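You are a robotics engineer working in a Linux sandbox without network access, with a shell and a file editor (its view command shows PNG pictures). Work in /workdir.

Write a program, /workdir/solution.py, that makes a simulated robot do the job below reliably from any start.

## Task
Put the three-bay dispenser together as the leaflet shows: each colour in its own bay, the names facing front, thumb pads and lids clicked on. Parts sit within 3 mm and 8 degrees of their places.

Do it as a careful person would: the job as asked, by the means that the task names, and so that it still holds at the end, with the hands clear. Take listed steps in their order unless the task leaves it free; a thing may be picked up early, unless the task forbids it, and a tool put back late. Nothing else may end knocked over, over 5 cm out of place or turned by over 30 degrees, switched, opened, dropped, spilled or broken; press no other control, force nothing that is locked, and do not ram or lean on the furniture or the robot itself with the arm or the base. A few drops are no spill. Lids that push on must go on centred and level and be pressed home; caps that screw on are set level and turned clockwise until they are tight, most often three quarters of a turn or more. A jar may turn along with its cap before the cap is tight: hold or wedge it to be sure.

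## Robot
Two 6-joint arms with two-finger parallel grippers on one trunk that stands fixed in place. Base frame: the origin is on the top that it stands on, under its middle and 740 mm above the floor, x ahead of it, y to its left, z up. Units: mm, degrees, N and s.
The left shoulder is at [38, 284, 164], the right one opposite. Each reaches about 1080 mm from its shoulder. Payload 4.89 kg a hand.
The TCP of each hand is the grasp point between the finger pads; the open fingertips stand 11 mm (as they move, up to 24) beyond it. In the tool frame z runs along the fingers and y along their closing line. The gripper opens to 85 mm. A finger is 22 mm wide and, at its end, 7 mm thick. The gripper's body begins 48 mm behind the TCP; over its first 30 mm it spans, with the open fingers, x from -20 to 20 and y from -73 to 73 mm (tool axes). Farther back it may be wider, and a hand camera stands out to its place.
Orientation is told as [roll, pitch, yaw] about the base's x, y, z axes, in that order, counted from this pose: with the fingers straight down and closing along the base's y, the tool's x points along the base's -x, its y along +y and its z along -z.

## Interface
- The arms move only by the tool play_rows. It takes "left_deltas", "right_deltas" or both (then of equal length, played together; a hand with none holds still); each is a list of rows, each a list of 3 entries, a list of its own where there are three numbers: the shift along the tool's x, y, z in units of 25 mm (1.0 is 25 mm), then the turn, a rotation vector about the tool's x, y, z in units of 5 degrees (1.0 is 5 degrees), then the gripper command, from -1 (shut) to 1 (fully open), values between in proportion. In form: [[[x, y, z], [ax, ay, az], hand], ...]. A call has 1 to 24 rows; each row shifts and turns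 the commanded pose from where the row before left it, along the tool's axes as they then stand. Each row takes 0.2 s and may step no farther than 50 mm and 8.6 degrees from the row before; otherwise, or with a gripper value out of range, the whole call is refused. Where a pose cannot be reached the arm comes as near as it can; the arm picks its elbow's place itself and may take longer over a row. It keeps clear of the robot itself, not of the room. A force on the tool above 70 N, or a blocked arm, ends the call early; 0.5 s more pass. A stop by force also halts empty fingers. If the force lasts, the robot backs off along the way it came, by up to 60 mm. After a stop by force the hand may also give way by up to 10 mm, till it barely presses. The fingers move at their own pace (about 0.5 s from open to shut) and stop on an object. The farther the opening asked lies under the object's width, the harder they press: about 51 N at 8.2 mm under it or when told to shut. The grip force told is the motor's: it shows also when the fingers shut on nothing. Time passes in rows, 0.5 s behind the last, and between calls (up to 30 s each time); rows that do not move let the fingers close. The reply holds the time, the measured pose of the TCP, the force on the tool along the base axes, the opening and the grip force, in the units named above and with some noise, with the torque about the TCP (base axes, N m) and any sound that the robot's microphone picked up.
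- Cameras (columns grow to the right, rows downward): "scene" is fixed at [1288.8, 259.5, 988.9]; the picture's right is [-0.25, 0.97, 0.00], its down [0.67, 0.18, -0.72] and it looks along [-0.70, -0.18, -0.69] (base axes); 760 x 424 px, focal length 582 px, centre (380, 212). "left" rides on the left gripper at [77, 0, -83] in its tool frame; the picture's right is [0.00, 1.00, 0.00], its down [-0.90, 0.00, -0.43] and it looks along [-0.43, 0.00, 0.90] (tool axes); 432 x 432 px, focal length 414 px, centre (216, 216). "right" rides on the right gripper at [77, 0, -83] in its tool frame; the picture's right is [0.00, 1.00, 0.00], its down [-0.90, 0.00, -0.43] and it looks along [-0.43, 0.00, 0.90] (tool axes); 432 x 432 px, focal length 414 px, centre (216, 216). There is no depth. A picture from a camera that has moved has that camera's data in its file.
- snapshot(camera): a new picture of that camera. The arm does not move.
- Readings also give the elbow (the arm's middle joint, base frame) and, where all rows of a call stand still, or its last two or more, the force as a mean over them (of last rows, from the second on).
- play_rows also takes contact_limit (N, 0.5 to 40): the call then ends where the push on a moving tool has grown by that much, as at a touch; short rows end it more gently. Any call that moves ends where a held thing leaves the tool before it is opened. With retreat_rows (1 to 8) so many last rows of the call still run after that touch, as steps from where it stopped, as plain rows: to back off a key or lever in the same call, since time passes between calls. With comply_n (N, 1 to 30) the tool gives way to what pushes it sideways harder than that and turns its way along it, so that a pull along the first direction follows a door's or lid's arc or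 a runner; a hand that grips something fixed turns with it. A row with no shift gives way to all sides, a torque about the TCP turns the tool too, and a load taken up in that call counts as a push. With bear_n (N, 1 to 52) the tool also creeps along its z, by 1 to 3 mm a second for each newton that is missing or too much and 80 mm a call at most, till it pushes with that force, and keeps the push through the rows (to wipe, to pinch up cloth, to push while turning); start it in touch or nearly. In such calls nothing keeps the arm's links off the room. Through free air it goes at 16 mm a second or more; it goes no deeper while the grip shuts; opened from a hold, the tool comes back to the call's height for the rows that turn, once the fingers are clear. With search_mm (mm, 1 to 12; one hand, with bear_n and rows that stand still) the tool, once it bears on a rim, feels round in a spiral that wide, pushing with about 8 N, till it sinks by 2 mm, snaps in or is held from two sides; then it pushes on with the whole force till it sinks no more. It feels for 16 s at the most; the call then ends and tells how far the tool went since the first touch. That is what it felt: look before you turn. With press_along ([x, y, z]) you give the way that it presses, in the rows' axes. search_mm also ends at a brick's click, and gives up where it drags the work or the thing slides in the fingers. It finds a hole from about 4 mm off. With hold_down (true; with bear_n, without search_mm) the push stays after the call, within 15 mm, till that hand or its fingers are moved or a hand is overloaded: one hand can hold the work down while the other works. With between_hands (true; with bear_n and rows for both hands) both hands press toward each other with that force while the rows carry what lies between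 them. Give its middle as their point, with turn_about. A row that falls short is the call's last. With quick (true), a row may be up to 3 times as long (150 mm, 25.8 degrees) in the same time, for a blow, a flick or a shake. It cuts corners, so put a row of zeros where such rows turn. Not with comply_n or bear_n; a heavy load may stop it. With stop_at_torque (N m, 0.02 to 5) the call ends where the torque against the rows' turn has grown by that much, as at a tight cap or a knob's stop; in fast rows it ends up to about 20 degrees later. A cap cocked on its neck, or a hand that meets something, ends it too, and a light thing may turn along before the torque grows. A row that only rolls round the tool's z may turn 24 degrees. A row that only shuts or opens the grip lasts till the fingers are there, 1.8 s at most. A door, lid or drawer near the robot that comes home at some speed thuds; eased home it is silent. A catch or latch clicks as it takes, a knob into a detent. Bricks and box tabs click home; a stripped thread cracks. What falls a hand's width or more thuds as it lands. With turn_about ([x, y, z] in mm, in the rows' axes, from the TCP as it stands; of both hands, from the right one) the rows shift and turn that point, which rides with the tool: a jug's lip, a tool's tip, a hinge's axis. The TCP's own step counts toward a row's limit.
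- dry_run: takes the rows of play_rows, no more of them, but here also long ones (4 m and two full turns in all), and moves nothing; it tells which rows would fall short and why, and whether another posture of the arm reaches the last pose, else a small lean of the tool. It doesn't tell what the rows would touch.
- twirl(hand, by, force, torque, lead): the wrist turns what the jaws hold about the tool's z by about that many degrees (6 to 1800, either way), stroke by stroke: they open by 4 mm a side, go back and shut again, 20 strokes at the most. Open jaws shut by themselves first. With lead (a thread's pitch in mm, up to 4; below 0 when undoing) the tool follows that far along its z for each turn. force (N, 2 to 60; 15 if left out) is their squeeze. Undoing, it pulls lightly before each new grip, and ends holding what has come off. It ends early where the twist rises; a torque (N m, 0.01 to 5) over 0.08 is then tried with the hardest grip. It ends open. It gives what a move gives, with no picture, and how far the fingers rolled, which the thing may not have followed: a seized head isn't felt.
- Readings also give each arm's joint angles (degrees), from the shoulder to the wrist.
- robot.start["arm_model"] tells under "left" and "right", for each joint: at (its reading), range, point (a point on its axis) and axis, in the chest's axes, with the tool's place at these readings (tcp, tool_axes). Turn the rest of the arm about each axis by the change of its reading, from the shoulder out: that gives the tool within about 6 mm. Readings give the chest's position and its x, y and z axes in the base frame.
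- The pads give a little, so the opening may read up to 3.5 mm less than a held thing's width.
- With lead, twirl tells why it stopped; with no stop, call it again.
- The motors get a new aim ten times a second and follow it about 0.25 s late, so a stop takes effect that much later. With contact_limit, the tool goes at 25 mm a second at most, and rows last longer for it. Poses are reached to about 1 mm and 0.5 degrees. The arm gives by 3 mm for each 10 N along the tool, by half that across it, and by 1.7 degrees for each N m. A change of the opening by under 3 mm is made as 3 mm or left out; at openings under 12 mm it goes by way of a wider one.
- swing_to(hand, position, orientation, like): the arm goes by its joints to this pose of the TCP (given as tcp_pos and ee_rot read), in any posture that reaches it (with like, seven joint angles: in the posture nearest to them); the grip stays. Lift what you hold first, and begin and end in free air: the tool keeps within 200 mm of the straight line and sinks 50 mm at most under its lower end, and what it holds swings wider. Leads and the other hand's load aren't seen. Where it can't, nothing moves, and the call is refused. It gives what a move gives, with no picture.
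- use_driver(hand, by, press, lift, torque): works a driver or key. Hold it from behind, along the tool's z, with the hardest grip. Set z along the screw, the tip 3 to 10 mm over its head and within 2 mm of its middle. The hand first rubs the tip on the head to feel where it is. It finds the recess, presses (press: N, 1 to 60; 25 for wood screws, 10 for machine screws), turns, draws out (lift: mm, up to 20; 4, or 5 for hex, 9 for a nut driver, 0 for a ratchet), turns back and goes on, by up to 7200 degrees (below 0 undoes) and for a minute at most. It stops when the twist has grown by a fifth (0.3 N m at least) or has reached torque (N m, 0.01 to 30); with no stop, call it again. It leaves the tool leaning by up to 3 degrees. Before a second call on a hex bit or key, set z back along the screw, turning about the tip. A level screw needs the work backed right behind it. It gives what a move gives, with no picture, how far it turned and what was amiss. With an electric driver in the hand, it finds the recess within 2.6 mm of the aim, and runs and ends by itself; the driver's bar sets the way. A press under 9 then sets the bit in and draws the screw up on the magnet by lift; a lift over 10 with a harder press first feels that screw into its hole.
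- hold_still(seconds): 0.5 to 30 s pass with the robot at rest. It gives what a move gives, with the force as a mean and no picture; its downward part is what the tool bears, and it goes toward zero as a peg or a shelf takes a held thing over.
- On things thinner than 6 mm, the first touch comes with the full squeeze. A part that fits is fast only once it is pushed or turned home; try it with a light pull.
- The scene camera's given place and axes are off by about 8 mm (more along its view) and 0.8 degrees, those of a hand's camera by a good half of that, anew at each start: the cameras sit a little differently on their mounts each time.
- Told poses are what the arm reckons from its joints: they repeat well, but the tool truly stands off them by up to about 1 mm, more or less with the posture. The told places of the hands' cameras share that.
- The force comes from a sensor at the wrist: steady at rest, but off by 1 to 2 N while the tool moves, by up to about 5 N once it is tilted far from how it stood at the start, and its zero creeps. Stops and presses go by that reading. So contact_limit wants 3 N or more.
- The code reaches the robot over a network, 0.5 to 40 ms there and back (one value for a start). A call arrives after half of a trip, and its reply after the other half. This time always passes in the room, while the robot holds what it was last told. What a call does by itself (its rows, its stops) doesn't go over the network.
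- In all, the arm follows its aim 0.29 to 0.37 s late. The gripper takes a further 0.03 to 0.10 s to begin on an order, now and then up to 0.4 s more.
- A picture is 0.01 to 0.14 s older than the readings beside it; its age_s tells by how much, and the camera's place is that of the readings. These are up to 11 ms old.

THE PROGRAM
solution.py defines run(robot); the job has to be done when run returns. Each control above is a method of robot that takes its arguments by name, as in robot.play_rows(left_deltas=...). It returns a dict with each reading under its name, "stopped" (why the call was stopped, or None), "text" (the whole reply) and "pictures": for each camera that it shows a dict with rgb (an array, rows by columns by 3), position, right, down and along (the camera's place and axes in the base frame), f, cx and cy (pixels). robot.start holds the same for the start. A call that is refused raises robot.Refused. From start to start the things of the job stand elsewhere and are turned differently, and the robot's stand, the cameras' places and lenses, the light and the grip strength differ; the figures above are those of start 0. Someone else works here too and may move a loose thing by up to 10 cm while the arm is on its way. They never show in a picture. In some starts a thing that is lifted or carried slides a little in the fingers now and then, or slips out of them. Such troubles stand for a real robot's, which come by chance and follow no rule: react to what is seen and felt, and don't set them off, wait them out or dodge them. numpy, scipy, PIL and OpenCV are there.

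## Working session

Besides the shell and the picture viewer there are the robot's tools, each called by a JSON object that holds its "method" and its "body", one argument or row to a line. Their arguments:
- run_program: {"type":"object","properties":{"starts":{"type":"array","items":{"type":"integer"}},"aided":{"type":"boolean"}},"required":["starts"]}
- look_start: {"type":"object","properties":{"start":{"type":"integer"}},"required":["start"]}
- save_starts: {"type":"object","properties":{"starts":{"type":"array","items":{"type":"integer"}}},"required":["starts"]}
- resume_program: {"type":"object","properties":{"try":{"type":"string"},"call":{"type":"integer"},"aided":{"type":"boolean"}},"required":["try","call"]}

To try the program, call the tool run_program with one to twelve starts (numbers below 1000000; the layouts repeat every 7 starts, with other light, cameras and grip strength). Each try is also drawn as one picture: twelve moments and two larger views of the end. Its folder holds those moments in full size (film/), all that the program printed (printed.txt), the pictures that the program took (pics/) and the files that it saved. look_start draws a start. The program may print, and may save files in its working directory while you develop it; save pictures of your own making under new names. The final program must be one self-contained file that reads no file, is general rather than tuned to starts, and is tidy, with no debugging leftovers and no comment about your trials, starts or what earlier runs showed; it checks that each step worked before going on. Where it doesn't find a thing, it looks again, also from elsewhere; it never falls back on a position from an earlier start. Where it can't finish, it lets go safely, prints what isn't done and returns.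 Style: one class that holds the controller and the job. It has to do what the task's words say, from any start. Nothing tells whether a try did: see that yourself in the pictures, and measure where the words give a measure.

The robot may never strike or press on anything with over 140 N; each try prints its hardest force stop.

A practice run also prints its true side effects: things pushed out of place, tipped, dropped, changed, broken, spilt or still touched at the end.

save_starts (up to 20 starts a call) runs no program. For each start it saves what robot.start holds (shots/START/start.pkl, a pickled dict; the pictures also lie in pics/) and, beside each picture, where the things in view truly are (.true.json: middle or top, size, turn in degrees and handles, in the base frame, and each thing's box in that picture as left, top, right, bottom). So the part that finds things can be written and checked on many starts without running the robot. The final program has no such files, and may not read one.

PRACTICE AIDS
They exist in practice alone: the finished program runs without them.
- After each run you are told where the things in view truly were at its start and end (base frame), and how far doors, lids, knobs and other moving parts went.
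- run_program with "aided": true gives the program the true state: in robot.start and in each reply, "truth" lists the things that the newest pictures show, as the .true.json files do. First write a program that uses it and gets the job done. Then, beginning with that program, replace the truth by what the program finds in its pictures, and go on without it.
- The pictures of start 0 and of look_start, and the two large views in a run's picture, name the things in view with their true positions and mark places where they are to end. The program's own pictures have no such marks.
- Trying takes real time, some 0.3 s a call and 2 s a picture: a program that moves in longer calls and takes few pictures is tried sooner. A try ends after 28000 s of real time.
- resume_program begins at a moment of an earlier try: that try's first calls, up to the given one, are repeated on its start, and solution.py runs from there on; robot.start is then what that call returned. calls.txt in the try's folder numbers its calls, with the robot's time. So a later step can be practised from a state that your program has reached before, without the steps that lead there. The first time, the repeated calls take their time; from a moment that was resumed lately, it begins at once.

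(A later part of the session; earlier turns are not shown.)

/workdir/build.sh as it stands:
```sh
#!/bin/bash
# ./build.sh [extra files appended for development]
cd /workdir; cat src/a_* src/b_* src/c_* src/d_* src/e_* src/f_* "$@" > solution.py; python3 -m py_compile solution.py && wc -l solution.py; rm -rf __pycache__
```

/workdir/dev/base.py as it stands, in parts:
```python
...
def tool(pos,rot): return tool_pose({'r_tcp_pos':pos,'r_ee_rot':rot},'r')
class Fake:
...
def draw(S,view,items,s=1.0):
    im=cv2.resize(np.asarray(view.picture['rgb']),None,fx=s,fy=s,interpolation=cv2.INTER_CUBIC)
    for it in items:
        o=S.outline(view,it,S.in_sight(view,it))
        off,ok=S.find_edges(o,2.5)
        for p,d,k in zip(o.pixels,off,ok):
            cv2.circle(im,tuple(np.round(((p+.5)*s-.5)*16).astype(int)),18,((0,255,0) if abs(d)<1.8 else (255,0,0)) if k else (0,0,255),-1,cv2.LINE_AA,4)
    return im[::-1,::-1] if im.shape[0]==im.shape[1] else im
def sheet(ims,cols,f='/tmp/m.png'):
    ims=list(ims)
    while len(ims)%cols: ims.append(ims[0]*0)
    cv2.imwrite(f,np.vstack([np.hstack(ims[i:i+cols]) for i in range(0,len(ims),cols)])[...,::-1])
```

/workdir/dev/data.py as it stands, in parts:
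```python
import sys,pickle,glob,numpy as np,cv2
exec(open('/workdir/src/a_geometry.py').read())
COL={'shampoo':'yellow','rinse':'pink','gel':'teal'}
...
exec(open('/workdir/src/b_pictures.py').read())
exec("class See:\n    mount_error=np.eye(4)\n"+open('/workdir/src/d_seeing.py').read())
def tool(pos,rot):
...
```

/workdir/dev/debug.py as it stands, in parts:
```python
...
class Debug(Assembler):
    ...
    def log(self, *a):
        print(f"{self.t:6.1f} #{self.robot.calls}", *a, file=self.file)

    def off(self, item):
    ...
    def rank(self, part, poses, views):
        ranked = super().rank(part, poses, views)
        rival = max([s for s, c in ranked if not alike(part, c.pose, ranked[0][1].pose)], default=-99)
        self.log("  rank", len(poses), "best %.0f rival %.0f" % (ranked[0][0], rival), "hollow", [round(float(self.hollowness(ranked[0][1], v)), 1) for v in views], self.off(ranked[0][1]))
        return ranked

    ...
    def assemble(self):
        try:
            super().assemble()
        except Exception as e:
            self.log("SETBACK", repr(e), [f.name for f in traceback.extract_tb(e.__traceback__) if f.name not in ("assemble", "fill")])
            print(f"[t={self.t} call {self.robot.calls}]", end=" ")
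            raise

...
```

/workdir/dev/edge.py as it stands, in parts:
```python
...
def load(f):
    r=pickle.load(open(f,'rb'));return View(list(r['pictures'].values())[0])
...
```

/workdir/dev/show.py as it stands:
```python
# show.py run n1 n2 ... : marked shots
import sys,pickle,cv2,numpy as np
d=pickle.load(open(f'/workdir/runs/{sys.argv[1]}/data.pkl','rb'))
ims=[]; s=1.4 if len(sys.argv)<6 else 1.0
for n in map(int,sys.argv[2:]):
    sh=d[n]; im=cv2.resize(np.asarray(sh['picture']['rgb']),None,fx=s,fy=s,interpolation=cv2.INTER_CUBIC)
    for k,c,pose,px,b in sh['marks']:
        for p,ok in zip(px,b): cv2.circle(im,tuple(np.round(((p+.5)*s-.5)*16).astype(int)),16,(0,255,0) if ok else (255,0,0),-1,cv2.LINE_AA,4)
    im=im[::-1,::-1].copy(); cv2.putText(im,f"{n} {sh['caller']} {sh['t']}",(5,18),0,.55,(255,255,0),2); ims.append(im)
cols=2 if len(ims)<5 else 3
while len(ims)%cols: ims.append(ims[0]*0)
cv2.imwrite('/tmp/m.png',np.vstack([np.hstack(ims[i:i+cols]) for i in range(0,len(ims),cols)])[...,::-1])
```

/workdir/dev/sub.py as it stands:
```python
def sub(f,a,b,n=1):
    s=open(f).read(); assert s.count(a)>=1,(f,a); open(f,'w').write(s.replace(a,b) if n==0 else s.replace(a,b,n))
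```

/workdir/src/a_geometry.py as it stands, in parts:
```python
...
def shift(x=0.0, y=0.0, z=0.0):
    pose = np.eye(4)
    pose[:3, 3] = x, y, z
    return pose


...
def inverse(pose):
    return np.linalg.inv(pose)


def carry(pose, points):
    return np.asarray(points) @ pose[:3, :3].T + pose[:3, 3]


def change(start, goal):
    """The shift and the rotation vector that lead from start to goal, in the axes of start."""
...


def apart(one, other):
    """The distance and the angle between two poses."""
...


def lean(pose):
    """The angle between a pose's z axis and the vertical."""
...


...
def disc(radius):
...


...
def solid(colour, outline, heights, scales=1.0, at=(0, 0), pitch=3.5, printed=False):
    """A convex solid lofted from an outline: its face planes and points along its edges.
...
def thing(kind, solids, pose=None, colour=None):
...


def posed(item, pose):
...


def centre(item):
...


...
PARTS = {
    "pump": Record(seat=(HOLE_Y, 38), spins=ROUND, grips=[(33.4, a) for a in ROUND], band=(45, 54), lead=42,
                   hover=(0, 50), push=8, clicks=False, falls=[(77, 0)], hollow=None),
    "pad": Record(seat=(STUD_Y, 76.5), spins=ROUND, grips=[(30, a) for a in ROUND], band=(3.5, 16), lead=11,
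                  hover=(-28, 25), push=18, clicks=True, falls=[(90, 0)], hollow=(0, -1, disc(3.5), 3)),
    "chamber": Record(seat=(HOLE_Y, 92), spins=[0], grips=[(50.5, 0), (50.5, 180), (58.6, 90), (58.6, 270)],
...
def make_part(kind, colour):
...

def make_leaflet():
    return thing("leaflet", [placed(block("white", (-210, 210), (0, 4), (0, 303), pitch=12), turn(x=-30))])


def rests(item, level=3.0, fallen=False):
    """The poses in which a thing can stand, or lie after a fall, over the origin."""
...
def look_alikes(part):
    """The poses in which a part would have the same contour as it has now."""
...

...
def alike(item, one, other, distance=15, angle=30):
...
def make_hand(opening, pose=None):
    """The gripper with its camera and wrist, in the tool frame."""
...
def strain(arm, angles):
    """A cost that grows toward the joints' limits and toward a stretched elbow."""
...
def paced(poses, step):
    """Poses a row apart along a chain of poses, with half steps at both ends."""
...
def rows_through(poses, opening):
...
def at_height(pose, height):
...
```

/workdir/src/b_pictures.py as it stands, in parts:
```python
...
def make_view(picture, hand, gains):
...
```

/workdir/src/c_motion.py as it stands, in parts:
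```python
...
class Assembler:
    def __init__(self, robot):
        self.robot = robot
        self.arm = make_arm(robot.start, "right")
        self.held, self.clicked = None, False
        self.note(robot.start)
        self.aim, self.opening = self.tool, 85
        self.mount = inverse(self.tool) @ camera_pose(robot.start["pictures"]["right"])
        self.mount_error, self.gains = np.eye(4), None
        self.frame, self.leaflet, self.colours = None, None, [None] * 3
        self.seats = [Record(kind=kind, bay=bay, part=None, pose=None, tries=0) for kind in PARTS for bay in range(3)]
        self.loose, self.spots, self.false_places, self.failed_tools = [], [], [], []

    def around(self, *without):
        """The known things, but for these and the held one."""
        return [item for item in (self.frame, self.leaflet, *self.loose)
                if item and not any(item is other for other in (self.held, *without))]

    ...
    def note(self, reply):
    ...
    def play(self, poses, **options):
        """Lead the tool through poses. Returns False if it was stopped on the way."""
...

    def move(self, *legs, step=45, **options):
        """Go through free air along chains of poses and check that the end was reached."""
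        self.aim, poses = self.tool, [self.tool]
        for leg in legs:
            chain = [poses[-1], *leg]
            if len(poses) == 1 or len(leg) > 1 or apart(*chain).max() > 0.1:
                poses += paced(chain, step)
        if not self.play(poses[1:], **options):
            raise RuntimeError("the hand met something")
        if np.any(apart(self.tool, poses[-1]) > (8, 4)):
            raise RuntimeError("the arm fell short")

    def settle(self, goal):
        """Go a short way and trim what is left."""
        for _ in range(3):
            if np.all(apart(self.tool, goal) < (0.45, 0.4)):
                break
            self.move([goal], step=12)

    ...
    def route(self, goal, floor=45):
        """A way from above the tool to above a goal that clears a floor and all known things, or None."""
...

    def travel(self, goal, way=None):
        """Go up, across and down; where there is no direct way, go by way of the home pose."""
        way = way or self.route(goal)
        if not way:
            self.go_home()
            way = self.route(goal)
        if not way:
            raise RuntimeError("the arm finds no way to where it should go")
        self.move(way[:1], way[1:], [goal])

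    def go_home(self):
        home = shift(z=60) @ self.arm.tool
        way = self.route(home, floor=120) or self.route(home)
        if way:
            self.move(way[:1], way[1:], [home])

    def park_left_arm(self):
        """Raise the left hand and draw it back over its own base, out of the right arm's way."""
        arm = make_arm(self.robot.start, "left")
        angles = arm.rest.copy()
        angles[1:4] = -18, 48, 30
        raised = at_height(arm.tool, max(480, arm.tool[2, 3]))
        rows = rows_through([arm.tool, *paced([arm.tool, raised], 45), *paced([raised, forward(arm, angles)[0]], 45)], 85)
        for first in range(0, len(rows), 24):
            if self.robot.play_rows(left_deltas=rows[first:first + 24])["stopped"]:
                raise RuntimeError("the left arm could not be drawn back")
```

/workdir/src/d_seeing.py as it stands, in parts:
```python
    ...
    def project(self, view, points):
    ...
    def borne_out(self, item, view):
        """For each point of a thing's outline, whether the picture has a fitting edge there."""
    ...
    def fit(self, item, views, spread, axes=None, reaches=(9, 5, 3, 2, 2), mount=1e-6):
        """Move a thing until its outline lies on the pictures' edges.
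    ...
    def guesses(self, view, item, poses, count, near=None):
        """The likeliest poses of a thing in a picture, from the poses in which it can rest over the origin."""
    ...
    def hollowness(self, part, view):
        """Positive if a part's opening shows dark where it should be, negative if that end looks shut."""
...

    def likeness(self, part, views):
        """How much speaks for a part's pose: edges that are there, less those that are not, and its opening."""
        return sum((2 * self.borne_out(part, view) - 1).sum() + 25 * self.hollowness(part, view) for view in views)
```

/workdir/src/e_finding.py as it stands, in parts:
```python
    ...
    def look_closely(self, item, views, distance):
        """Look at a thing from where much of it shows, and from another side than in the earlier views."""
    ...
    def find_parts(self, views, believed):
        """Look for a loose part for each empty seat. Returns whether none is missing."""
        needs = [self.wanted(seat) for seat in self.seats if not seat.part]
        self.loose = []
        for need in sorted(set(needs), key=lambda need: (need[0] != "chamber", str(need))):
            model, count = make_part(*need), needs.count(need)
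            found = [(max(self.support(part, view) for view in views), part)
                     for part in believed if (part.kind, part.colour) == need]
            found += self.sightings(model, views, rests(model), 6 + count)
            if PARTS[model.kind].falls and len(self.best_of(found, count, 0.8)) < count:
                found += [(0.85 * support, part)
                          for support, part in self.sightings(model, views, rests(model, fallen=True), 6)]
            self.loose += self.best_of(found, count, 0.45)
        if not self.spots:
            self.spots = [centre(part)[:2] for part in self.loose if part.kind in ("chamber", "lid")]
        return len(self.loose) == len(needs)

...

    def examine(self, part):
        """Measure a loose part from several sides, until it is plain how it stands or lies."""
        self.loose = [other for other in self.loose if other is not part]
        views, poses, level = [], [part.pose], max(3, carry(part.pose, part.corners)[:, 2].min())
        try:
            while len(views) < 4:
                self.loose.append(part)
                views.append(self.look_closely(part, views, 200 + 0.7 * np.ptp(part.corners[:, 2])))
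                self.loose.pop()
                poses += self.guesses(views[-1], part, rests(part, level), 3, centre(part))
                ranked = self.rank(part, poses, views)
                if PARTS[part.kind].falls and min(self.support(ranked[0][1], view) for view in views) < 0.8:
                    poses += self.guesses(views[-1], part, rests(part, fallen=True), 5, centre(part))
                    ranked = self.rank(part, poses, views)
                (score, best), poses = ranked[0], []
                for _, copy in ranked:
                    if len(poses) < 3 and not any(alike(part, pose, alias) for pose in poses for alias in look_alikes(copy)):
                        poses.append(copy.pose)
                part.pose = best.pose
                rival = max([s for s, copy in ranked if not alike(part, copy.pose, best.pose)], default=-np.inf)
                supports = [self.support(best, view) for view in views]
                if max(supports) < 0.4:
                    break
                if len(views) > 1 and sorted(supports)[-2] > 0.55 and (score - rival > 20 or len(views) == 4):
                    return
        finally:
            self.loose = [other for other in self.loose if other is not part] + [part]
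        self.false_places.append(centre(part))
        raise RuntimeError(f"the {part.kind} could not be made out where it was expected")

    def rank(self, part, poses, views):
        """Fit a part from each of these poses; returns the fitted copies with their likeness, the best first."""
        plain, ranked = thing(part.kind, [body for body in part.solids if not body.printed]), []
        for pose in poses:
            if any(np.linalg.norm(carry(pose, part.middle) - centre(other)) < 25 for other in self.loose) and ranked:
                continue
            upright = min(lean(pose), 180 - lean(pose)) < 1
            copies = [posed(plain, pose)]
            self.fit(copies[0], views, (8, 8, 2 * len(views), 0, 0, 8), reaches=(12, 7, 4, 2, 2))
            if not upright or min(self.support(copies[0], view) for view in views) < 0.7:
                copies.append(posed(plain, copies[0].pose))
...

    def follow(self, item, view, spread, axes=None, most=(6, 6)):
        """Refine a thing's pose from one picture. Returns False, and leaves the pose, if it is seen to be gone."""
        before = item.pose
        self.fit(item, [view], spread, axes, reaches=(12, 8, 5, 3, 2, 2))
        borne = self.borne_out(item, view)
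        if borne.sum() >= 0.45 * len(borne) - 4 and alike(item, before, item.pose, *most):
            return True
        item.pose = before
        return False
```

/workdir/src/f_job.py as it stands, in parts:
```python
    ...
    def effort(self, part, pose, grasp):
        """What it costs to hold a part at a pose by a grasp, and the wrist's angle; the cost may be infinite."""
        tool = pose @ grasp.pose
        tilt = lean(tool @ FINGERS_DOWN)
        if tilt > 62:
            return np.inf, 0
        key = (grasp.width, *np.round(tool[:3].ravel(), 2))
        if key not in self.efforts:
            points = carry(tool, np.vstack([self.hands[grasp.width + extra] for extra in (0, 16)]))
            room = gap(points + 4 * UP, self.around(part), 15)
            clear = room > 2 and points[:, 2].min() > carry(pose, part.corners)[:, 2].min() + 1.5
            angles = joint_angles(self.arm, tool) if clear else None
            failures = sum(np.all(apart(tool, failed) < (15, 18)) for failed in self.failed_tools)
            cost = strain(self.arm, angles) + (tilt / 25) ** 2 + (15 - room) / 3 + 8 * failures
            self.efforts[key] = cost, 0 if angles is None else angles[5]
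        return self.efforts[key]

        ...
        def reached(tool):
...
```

```bash
cd /workdir && sed -n '/===== pad 2/,/===== chamber/p' runs/013_start8/log.txt | grep -v "^ *[0-9.]* #[0-9]*     [a-z]* " | grep -v "dry:\|follow\[46\] pad F" | cut -c1-200 | sed 's/stopped in row.* None/touch/' | head -40;  sed -n 8,14p runs/013_start13/log.txt | cut -c1-200; python3 dev/show.py 013_start4 47 53; cp /tmp/m.png /tmp/a.png; python3 dev/show.py 013_start8 46 47; python3 -c "
import cv2,numpy as np
cv2.imwrite('/tmp/m.png',np.vstack([cv2.imread('/tmp/a.png'),cv2.imread('/tmp/m.png')]))"
```

```text
 359.6 #313 ===== pad 2 cpu 38
 362.9 #316   look[42] pad heading -120 elev 52
 362.9 #316   rank 2 best 40 rival -27 hollow [0.0] at [ 147.1 -277.8   11.9] err [ 1.1 -0.8 -1.1] lean 0.0/0 yaw -0.3/51.0
 368.2 #322   look[43] pad heading 28 elev 80
 368.2 #322   rank 2 best 60 rival -36 hollow [0.0, 0.0] at [ 146.8 -277.    12.7] err [ 0.8  0.  -0.3] lean 10.4/0 yaw -1.6/51.0
 368.2 #322  examined pad teal ['36/40', '38/38'] at [ 146.8 -277.    12.7] err [ 0.8  0.  -0.3] lean 10.4/0 yaw -1.6/51.0
 368.2 #330  plan 12 ('w', 30, 'tilt', 20, 'yaw 57 -> -54', 'lean 0', '[414.7  -4.6  76.5]')
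 372.0 #333   follow[44] pad True 28/38 moved [-0.6 -0.2 -0. ] [0.  0.  0.2] at [ 146.2 -277.2   12.7] err [ 0.2 -0.2 -0.3] lean 10.4/0 yaw -1.4/51.0
 375.3 #336   follow[45] pad True 26/38 moved [-0.9 -0.2 -0. ] [0.  0.  0.2] at [ 145.4 -277.4   12.6] err [-0.6 -0.4 -0.4] lean 10.4/0 yaw -1.2/51.0
 381.4 #341  picked pad w 30.4 hold [-5.   0.  30.3]
 385.7 #344   follow[46] pad True 23/38 moved [-2.   3.  -3.5] [-1.8  1.   0. ] at [433.  -28.6 100.8] err [ 2.  -2.6 -8.2] lean 8.0/10 yaw -114.0/-62.0
 385.7 #344   follow[46] pad True 19/38 moved [ 0.1  0.1 -3.7] [ 3.9 -2.3  0. ] at [432.8 -28.3 101.3] err [ 1.8 -2.3 -7.7] lean 4.5/10 yaw -114.0/-62.0
 385.7 #344   follow[46] pad True 14/38 moved [ 1.6 -1.9 -2.8] [ 5.9 -3.4 -0. ] at [432.1 -27.4 103.5] err [ 1.1 -1.4 -5.5] lean 3.2/10 yaw -114.0/-62.0
 385.7 #344   follow[46] pad True 22/38 moved [-0.5  0.9  2.5] [-1.7  1.  -0. ] at [433.  -28.8 100.3] err [ 2.  -2.8 -8.7] lean 8.1/10 yaw -114.0/-62.0
 385.7 #344   follow[46] pad True 19/38 moved [ 1.7 -2.   2.1] [ 3.5 -2.   0. ] at [433.  -28.6 100.6] err [ 2.  -2.6 -8.4] lean 4.1/10 yaw -114.0/-62.0
 385.7 #344   follow[46] pad True 14/38 moved [ 2.2 -3.2  0.5] [ 4.5 -2.5  0. ] at [430.4 -25.6 108.3] err [-0.6  0.4 -0.7] lean 5.2/10 yaw -114.0/-62.0
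 385.7 #344   follow[46] frame True 105/134 moved [ 0.1  0.7 -0. ] [ 0.   0.  -0.1] at [335.1 -12.9  56. ] err [ 2.1  1.1 -0. ] lean 0.0/0 yaw 35.6/36.0
 391.3 #348    ! play_rows touch [-1.2, -0.1, 1.0]
 396.2 #354   push 18 -> 3.5 click False 4.0:1(-2,1) 4.0:7(-3,-0) 4.0:12(-4,-1) 3.9:14(-5,-1) 3.7:16(-3,0) 3.5:18(-2,2) 3.2:0(-1,2) xy [0.3 0.5]
 398.6 #357   follow[47] frame True 278/295 moved [-1.1 -0.3  0. ] [0.  0.  0.3] at [334.  -13.2  56. ] err [ 1.   0.8 -0. ] lean 0.0/0 yaw 35.9/36.0
 398.6 #357   follow[47] pad True 23/38 moved [-1.5  4.9  0.5] [-0.1  0.  -0.1] at [413.3   0.8  85.5] err [ 0.3  1.8 -4.5] lean 0.1/29 yaw -114.5/-64.0
 398.6 #357 SETBACK RuntimeError('the pad does not seem to sit in its seat') ['check']
 434.4 #371   look[51] frame heading 66 elev 66
 439.2 #374   look[52] frame heading -173 elev 66
 439.2 #374 frame True (['478/510', '488/506'], 'at [334.7 -14.5  56. ] err [ 1.7 -0.5 -0. ] lean 0.0/0 yaw 35.7/36.0', ('yellow', 'pink', 'teal'), (array([ 2. , -4.4,  9.2]), array([-0.5, -0.5,  0.3]
 439.2 #374 parts True 3 leaflet [276.7 188.5]
 439.2 #374 ===== pad 2 cpu 73
 449.9 #377   look[53] pad heading 155 elev 52
 449.9 #377   rank 2 best 30 rival -31 hollow [0.0] at [411.6  -1.1  88.3] err [-1.4 -0.1 -1.7] lean 28.0/29 yaw -114.8/-64.0
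 453.8 #380   look[54] pad heading 65 elev 52
 453.8 #380   rank 2 best 78 rival -46 hollow [0.0, 0.0] at [412.8  -1.4  90.2] err [-0.2 -0.4  0.2] lean 29.7/29 yaw -113.9/-64.0
 453.8 #380  examined pad teal ['40/40', '39/40'] at [412.8  -1.4  90.2] err [-0.2 -0.4  0.2] lean 29.7/29 yaw -113.9/-64.0
 453.8 #382  plan 12 ('w', 30, 'tilt', 20, 'yaw -84 -> -54', 'lean 0', '[414.4  -5.4  76.5]')
 460.3 #385   follow[55] pad True 33/38 moved [ 1.6  1.2 -0.1] [0.1 0.  0.1] at [414.4  -0.2  90. ] err [1.4 0.8 0. ] lean 29.7/29 yaw -113.8/-64.0
 465.8 #390   follow[56] pad True 28/38 moved [ 0.  -0.1 -0.2] [0.1 0.  0.2] at [414.5  -0.2  89.9] err [ 1.5  0.8 -0.1] lean 29.7/29 yaw -113.6/-64.0
 469.3 #393  picked pad w 30.0 hold [-5.2  0.  29.5]
 472.1 #396   follow[57] pad True 23/38 moved [ 0.6 -0.7 -0.9] [ 0.1 -0.2  0. ] at [432.1 -28.9 109.6] err [-0.9  1.1 -0.4] lean 0.6/16 yaw -84.3/-39.0
 472.1 #396   follow[57] frame True 100/136 moved [ 0.4  1.6 -0. ] [ 0.   0.  -0.1] at [335.1 -12.8  56. ] err [ 2.1  1.2 -0. ] lean 0.0/0 yaw 35.7/36.0
 475.6 #398    ! play_rows touch [-0.5, -1.1, 0.3]
 481.2 #405   push 18 -> 3.4 click False 4.7:0(-1,1) 4.7:6(-2,0) 4.7:11(-3,-1) 4.6:14(-4,-1) 3.6:13(-2,-1) 3.5:15(-2,0) 3.4:18(-2,0) 3.4:1(-1,2) xy [-1.2 -0.4]
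  55.8 #35   look[10] frame heading 48 elev 66
  60.2 #38   look[11] frame heading -73 elev 66
  68.5 #42   look[12] frame heading 167 elev 52
  71.6 #45   look[13] frame heading 107 elev 52
  71.6 #45 frame True (['267/273', '211/221', '308/311', '265/269'], 'at [317.3  38.5  56. ] err [-0.7  0.5  0. ] lean 0.0/0 yaw 46.4/47.0', ('yellow', 'pink', 'teal'), (array([ 2.9, -1. ,  4. ]), arr
  71.6 #45 parts True 4 leaflet [256.3 178.5]
  71.6 #45     chamber pink ['0/0', '104/115', '114/114', '112/114'] at [473.5 170.1  53. ] err [-0.5  0.1 -1. ] lean 0.0/0 yaw 44.5/45.0
```

View /tmp/m.png

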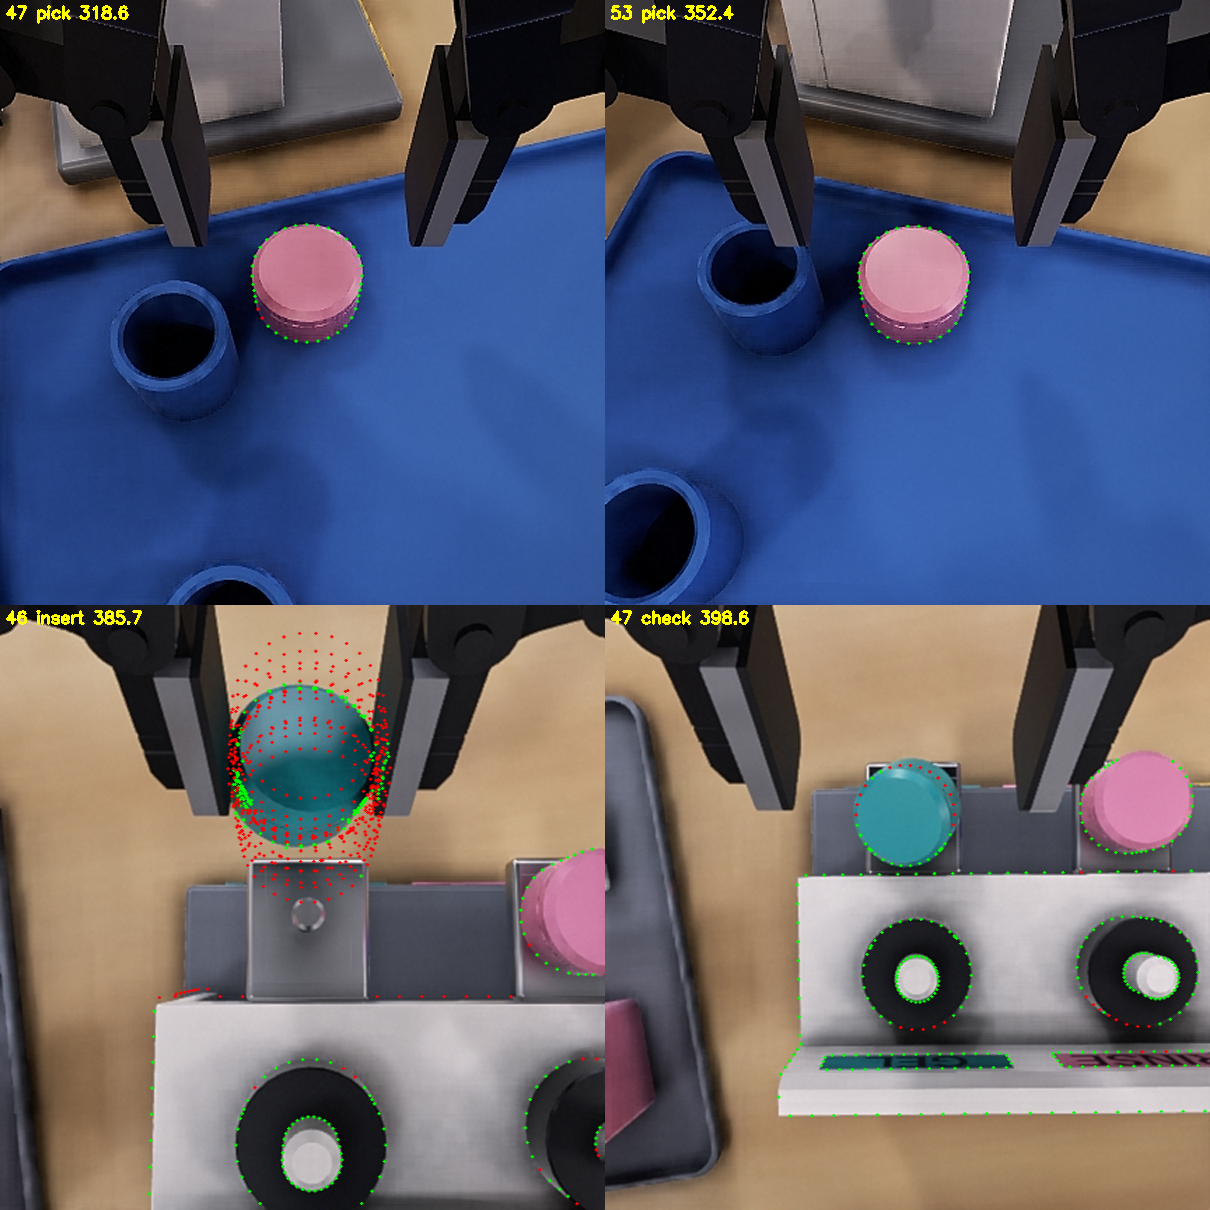

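```bash
cd /workdir && sed -n '/481.2 #405/,/===== chamber/p' runs/013_start8/log.txt | cut -c1-200 | sed 's/stopped in row.* None/touch/' | head -12; cat > /tmp/p.py <<'E'
exec(open('dev/sub.py').read())
s=open('src/c_motion.py').read()
i=s.index('    def travel('); j=s.index('    def park_left_arm')
s=s[:i]+'''    def travel(self, goal, way=None):
        """Go up, across and down; where there is no direct way, go by way of the home pose."""
        for target in (goal, goal, self.home, goal):
            way = way or self.route(target)
            if way and self.glide(way[:1], way[1:]) and target is goal:
                self.move([goal])
                return
            way = None
        raise RuntimeError("the arm finds no way to where it should go")

    def go_home(self):
        self.travel(self.home.copy(), self.route(self.home, floor=120))

'''+s[j:]
i=s.index('    def move('); j=s.index('    def settle(')
s=s[:i]+'''    def glide(self, *legs, step=45, **options):
        """Go through free air along chains of poses. Returns whether the end was reached."""
        self.aim, poses = self.tool, [self.tool]
        for leg in legs:
            chain = [poses[-1], *leg]
            if len(leg) > 1 or apart(*chain).max() > 0.1:
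                poses += paced(chain, step)
        if not self.play(poses[1:], **options):
            raise RuntimeError("the hand met something")
        return np.all(apart(self.tool, poses[-1]) < (8, 4))

    def move(self, *legs, **options):
        if not self.glide(*legs, **options):
            raise RuntimeError("the arm fell short")

'''+s[j:]
s=s.replace("self.aim, self.opening = self.tool, 85\n","self.aim, self.home, self.opening = self.tool, shift(z=60) @ self.tool, 85\n")
s=s.replace("self.loose, self.spots, self.false_places, self.failed_tools = [], [], [], []","self.loose, self.sleeves, self.spots, self.false_places, self.failed_tools = [], [], [], [], []")
s=s.replace("(self.frame, self.leaflet, *self.loose)","(self.frame, self.leaflet, *self.sleeves, *self.loose)")
open('src/c_motion.py','w').write(s)
sub('src/a_geometry.py','''def make_leaflet():''','''def make_sleeve(pump):
    """The sleeve in which a pump stands on its tray."""
    return thing("sleeve", [solid(None, disc(14.5), (0, 32))], at_height(pump.pose, 0))


def make_leaflet():''')
sub('src/e_finding.py','''        if not self.spots:
''','''        if not self.sleeves:
            self.sleeves = [make_sleeve(part) for part in self.loose if part.kind == "pump" and lean(part.pose) < 1]
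        if not self.spots:
''')
sub('src/f_job.py','''            failures = sum(np.all(apart(tool, failed) < (15, 18)) for failed in self.failed_tools)
            cost = strain(self.arm, angles) + (tilt / 25) ** 2 + (15 - room) / 3 + 8 * failures''','''            failures = sum(int(apart(tool, failed)[1] < 18) + int(abs(tool[:3, 1] @ failed[:3, 1]) > 0.8)
                           for failed in self.failed_tools if apart(tool, failed)[0] < 30)
            cost = strain(self.arm, angles) + (tilt / 25) ** 2 + (15 - room) / 3 + 5 * failures''')
sub('src/d_seeing.py','''    def likeness(self, part, views):
        """How much speaks for a part's pose: edges that are there, less those that are not, and its opening."""
        return sum((2 * self.borne_out(part, view) - 1).sum() + 25 * self.hollowness(part, view) for view in views)
''','''    def judge(self, part, views):
        """Note how much speaks for a part's pose: edges that are there, less those that are not, and its opening.

        The part may shift a little for each picture, since the camera's place is not known exactly.
        """
        part.likeness, part.supports = 0, []
        for view in views:
            copy = posed(part, part.pose)
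            self.fit(copy, [view], (0.3, 0.3, 0.3, 0, 0, 0), reaches=(4, 2))
            borne = self.borne_out(copy, view)
            part.likeness += (2 * borne - 1).sum() + 25 * self.hollowness(copy, view)
            part.supports.append(borne.sum() / max(len(borne), 28))
        return part
''')
s=open('src/e_finding.py').read()
i=s.index('    def examine('); j=s.index('    def follow(')
s=s[:i]+'''    def examine(self, part):
        """Measure a loose part from several sides, until it is plain how it stands or lies."""
        views, poses, level = [], [part.pose], max(3, carry(part.pose, part.corners)[:, 2].min())
        while len(views) < 4:
            views.append(self.look_closely(part, views, 200 + 0.7 * np.ptp(part.corners[:, 2])))
            poses += self.guesses(views[-1], part, rests(part, level), 3, centre(part))
            ranked = self.rank(part, poses, views)
            if PARTS[part.kind].falls and min(ranked[0].supports) < 0.8:
                poses += self.guesses(views[-1], part, rests(part, fallen=True), 5, centre(part))
                ranked = self.rank(part, poses, views)
            best, poses = ranked[0], []
            for copy in ranked:
                if len(poses) < 3 and not any(alike(part, *pair) for pair in product(poses, look_alikes(copy))):
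                    poses.append(copy.pose)
            part.pose = best.pose
            lead = min([99] + [best.likeness - c.likeness for c in ranked if not alike(part, c.pose, best.pose)])
            if max(best.supports) < 0.4:
                break
            if len(views) > 1 and sorted(best.supports)[-2] > 0.55 and (lead > 20 or len(views) == 4):
                return
        self.false_places.append(centre(part))
        raise RuntimeError(f"the {part.kind} could not be made out where it was expected")

    def rank(self, part, poses, views):
        """Fit a part from each of these poses; returns judged copies of it, the likeliest first."""
        plain, ranked = thing(part.kind, [body for body in part.solids if not body.printed]), []
        known, self.loose = self.loose, [other for other in self.loose if other is not part]
        for pose in poses:
            if ranked and any(np.linalg.norm(carry(pose, part.middle) - centre(other)) < 25 for other in self.loose):
                continue
            upright = min(lean(pose), 180 - lean(pose)) < 1
            copies = [posed(plain, pose)]
            self.fit(copies[0], views, (8, 8, 2 * len(views), 0, 0, 8), reaches=(12, 7, 4, 2, 2))
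            if not upright or min(self.judge(copies[0], views).supports) < 0.7:
                copies.append(posed(plain, copies[0].pose))
                self.fit(copies[1], views, (6, 6, 6, 8, 8, 8), reaches=(14, 9, 6, 4, 3, 2, 2))
            for handicap, copy in zip((0, 12 * upright), copies):
                for alias in look_alikes(copy):
                    ranked.append(self.judge(posed(part, alias), views))
                    ranked[-1].likeness -= handicap
        self.loose = known
        return sorted(ranked, key=lambda copy: -copy.likeness)

'''+s[j:]
open('src/e_finding.py','w').write(s)
sub('dev/debug.py','''        rival = max([s for s, c in ranked if not alike(part, c.pose, ranked[0][1].pose)], default=-99)
        self.log("  rank", len(poses), "best %.0f rival %.0f" % (ranked[0][0], rival), "hollow", [round(float(self.hollowness(ranked[0][1], v)), 1) for v in views], self.off(ranked[0][1]))''','''        rival = max([c.likeness for c in ranked if not alike(part, c.pose, ranked[0].pose)], default=-99)
        self.log("  rank", len(poses), "best %.0f rival %.0f" % (ranked[0].likeness, rival), "sup", np.array(ranked[0].supports), self.off(ranked[0]))''')
sub('dev/debug.py','''    def travel(self, goal, way=None):
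        super().travel(goal, way)
''','''    def glide(self, *legs, **o):
        ok = super().glide(*legs, **o)
        if not ok:
            self.log("   GLIDE short", change(self.tool, legs[-1][-1]))
        return ok
''')
E
python3 /tmp/p.py && ./build.sh dev/debug.py; cat > dev/t4.py <<'E'
# replay examine ranks offline: t4.py run kind colour n1 n2 ..
exec(open('/workdir/dev/base.py').read())
run=sys.argv[1]; d=pickle.load(open(f'/workdir/runs/{run}/data.pkl','rb')); ns=list(map(int,sys.argv[4:]))
S=Assembler(Fake(int(run.split('start')[1])%7)); sh=d[ns[-1]]; S.mount_error=sh['mount_error']; S.gains=sh['gains']
views=[make_view(d[n]['picture'],make_hand(d[n]['width'],d[n]['tool']),S.gains) for n in ns]
part=make_part(sys.argv[2],None if sys.argv[3]=='-' else sys.argv[3]); m=[m for m in sh['marks'] if m[0]==part.kind][-1]
part.pose=shift(*carry(m[2],part.middle)[:2],3); S.loose=[part]
t=time.time(); r=S.rank(part,[part.pose],views); print(time.time()-t)
for c in r[:5]: print(round(c.likeness),np.array(c.supports),centre(c),round(lean(c.pose),1))
E
python3 dev/t4.py 013_start8 pad teal 42 43;python3 dev/t4.py 013_start8 pad teal 53 54
```

```text
 481.2 #405   push 18 -> 3.4 click False 4.7:0(-1,1) 4.7:6(-2,0) 4.7:11(-3,-1) 4.6:14(-4,-1) 3.6:13(-2,-1) 3.5:15(-2,0) 3.4:18(-2,0) 3.4:1(-1,2) xy [-1.2 -0.4]
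 483.7 #408   follow[58] frame True 260/282 moved [-0.5  0.   0. ] [0.  0.  0.2] at [334.5 -12.8  56. ] err [ 1.5  1.2 -0. ] lean 0.0/0 yaw 35.9/36.0
 483.7 #408   follow[58] pad True 38/38 moved [-0.9  0.2  0.2] [-0. -0.  0.] at [413.9  -3.7  85.2] err [ 0.9  1.3 -0.8] lean 0.0/0 yaw -84.3/-38.0
 488.7 #412    ! play_rows touch [-1.0, -1.0, 0.7]
 492.0 #416    ! play_rows  snap [-3.3, -2.2, 22.1]
 492.8 #417   push 60 -> -1.1 click True 0.3:1(-1,0) 0.1:4(-1,-0) -0.0:12(-3,1) -0.1:17(-1,-1) -1.1:22(-3,-1) -0.9:1(-1,0) xy [-0.1  0.8]
 495.4 #420   follow[59] frame True 141/167 moved [ 0.2  0.1 -0. ] [ 0.   0.  -0.2] at [334.8 -12.7  56. ] err [ 1.8  1.3 -0. ] lean 0.0/0 yaw 35.6/36.0
 495.4 #420   follow[59] pad True 32/38 moved [-0.2  0.6 -0.4] [0.  0.  0.1] at [413.7  -3.1  84.8] err [ 0.7  0.9 -0.2] lean 0.0/0 yaw -84.2/-38.0
 495.4 #420 ===== chamber 0 cpu 75
1422 solution.py
0.05820441246032715
58 [0.9 1. ] [ 146.82 -276.99   12.69] 10.4
54 [1.   0.68] [ 147.6  -276.96   13.06] 0.0
-6 [0.74 1.  ] [ 146.82 -276.99   12.69] 169.6
-10 [1.   0.53] [ 147.6  -276.96   13.06] 180.0
0.05396580696105957
-52 [0.13 0.18] [413.96  -9.    12.47] 0.0
-62 [0.11 0.24] [413.4   -9.9   11.95] 8.2
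-88 [0.11 0.13] [413.96  -9.    12.47] 180.0
-101 [0.08 0.21] [413.4   -9.9   11.95] 171.8
```

```bash
cd /workdir && cat >> dev/t4.py <<'E'
up=[c for c in r if lean(c.pose)<1][0]; S.loose=[]
def crop(im,v,it):
    p=S.project(v,centre(it)); x,y=(int(3*(431-q)) for q in p); return cv2.copyMakeBorder(im,200,200,200,200,0)[y:y+400,x:x+400]
sheet([crop(draw(S,v,[it],3),v,it) for it in (up,r[0]) for v in views],len(views))
E
python3 dev/t4.py 013_start8 pad teal 42 43 >/dev/null
```

```text
(no output)
```

View /tmp/m.png

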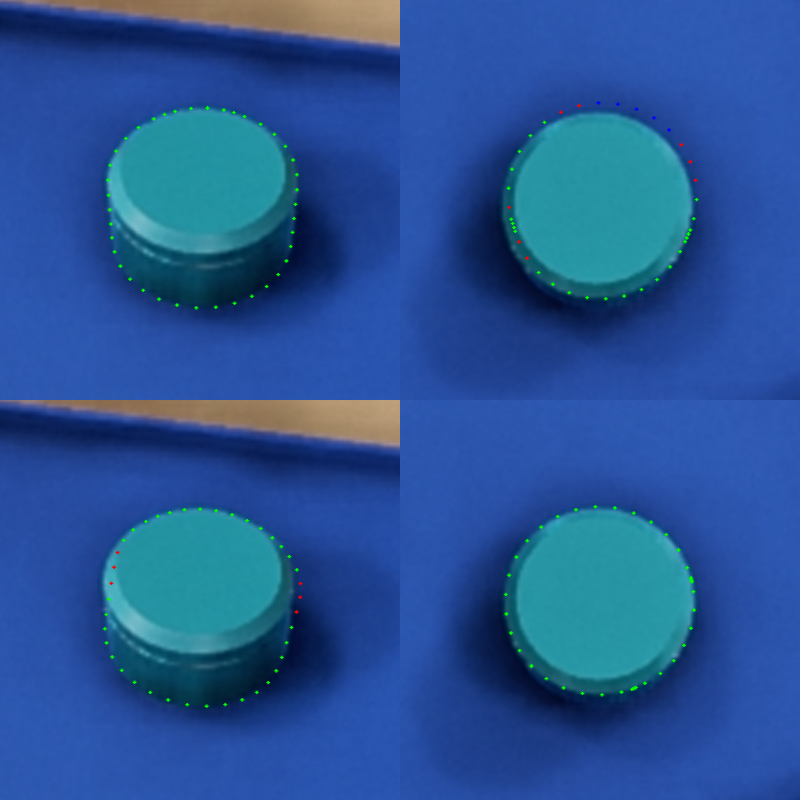

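```bash
cd /workdir && cat > /tmp/p.py <<'E'
exec(open('dev/sub.py').read())
sub('src/e_finding.py','zip((0, 12 * upright), copies)','zip((0, 12 * upright * len(views)), copies)')
sub('src/e_finding.py','''            lead = min([99] + [best.likeness - c.likeness for c in ranked if not alike(part, c.pose, best.pose)])''','''            rivals = [copy for copy in ranked if not alike(part, copy.pose, best.pose, 10, 7)]
            lead = best.likeness - rivals[0].likeness if rivals else np.inf''')
E
python3 /tmp/p.py; cat > dev/drop.py <<'E'


KINDS = {"chamber": 2}
MOST_SETBACKS = 12
Plain = Debug


class Debug(Plain):
    def __init__(self, robot):
        super().__init__(robot)
        self.rng = np.random.default_rng(int(np.asarray(robot.start["pictures"]["scene"]["rgb"], np.int64).sum()) + SEED)
        self.count = {}
        self.drops = {k: set(self.rng.choice(3 + n - 1, n, replace=False)) for k, n in KINDS.items()}

    def insert(self, goal):
        part = self.held
        n = self.count[part.kind] = self.count.get(part.kind, -1) + 1
        if n not in self.drops.get(part.kind, ()):
            return super().insert(goal)
        way = self.route(self.frame.pose @ shift(0, *PARTS[part.kind].hover) @ goal @ inverse(part.hold))
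        poses = [self.tool, *paced([self.tool, way[0]], 45), *paced(way, 45)]
        k = int(self.rng.integers(2, max(3, int(0.6 * len(poses)))))
        rows = rows_through(poses[:k + 4], 0)
        for row in rows[k:]:
            row[2] = (part.width + 14) / 42.5 - 1
        self.opening, self.held = part.width + 14, None
        self.note(self.robot.play_rows(right_deltas=rows[:24]))
        self.robot.hold_still(seconds=2)
        self.log("DROP", part.kind, k, len(poses), (poses[k] @ part.hold)[:3, 3])
        raise RuntimeError("DROPPED " + part.kind)


SEED = 0
E
cat >> dev/debug.py <<'E'
E
sed -i 's/            print(f"\[t={self.t} call {self.robot.calls}\]", end=" ")/            print(f"[{self.t:.0f}]", end=" ")/' dev/debug.py; ./build.sh dev/debug.py dev/drop.py
```

```text
1456 solution.py
```

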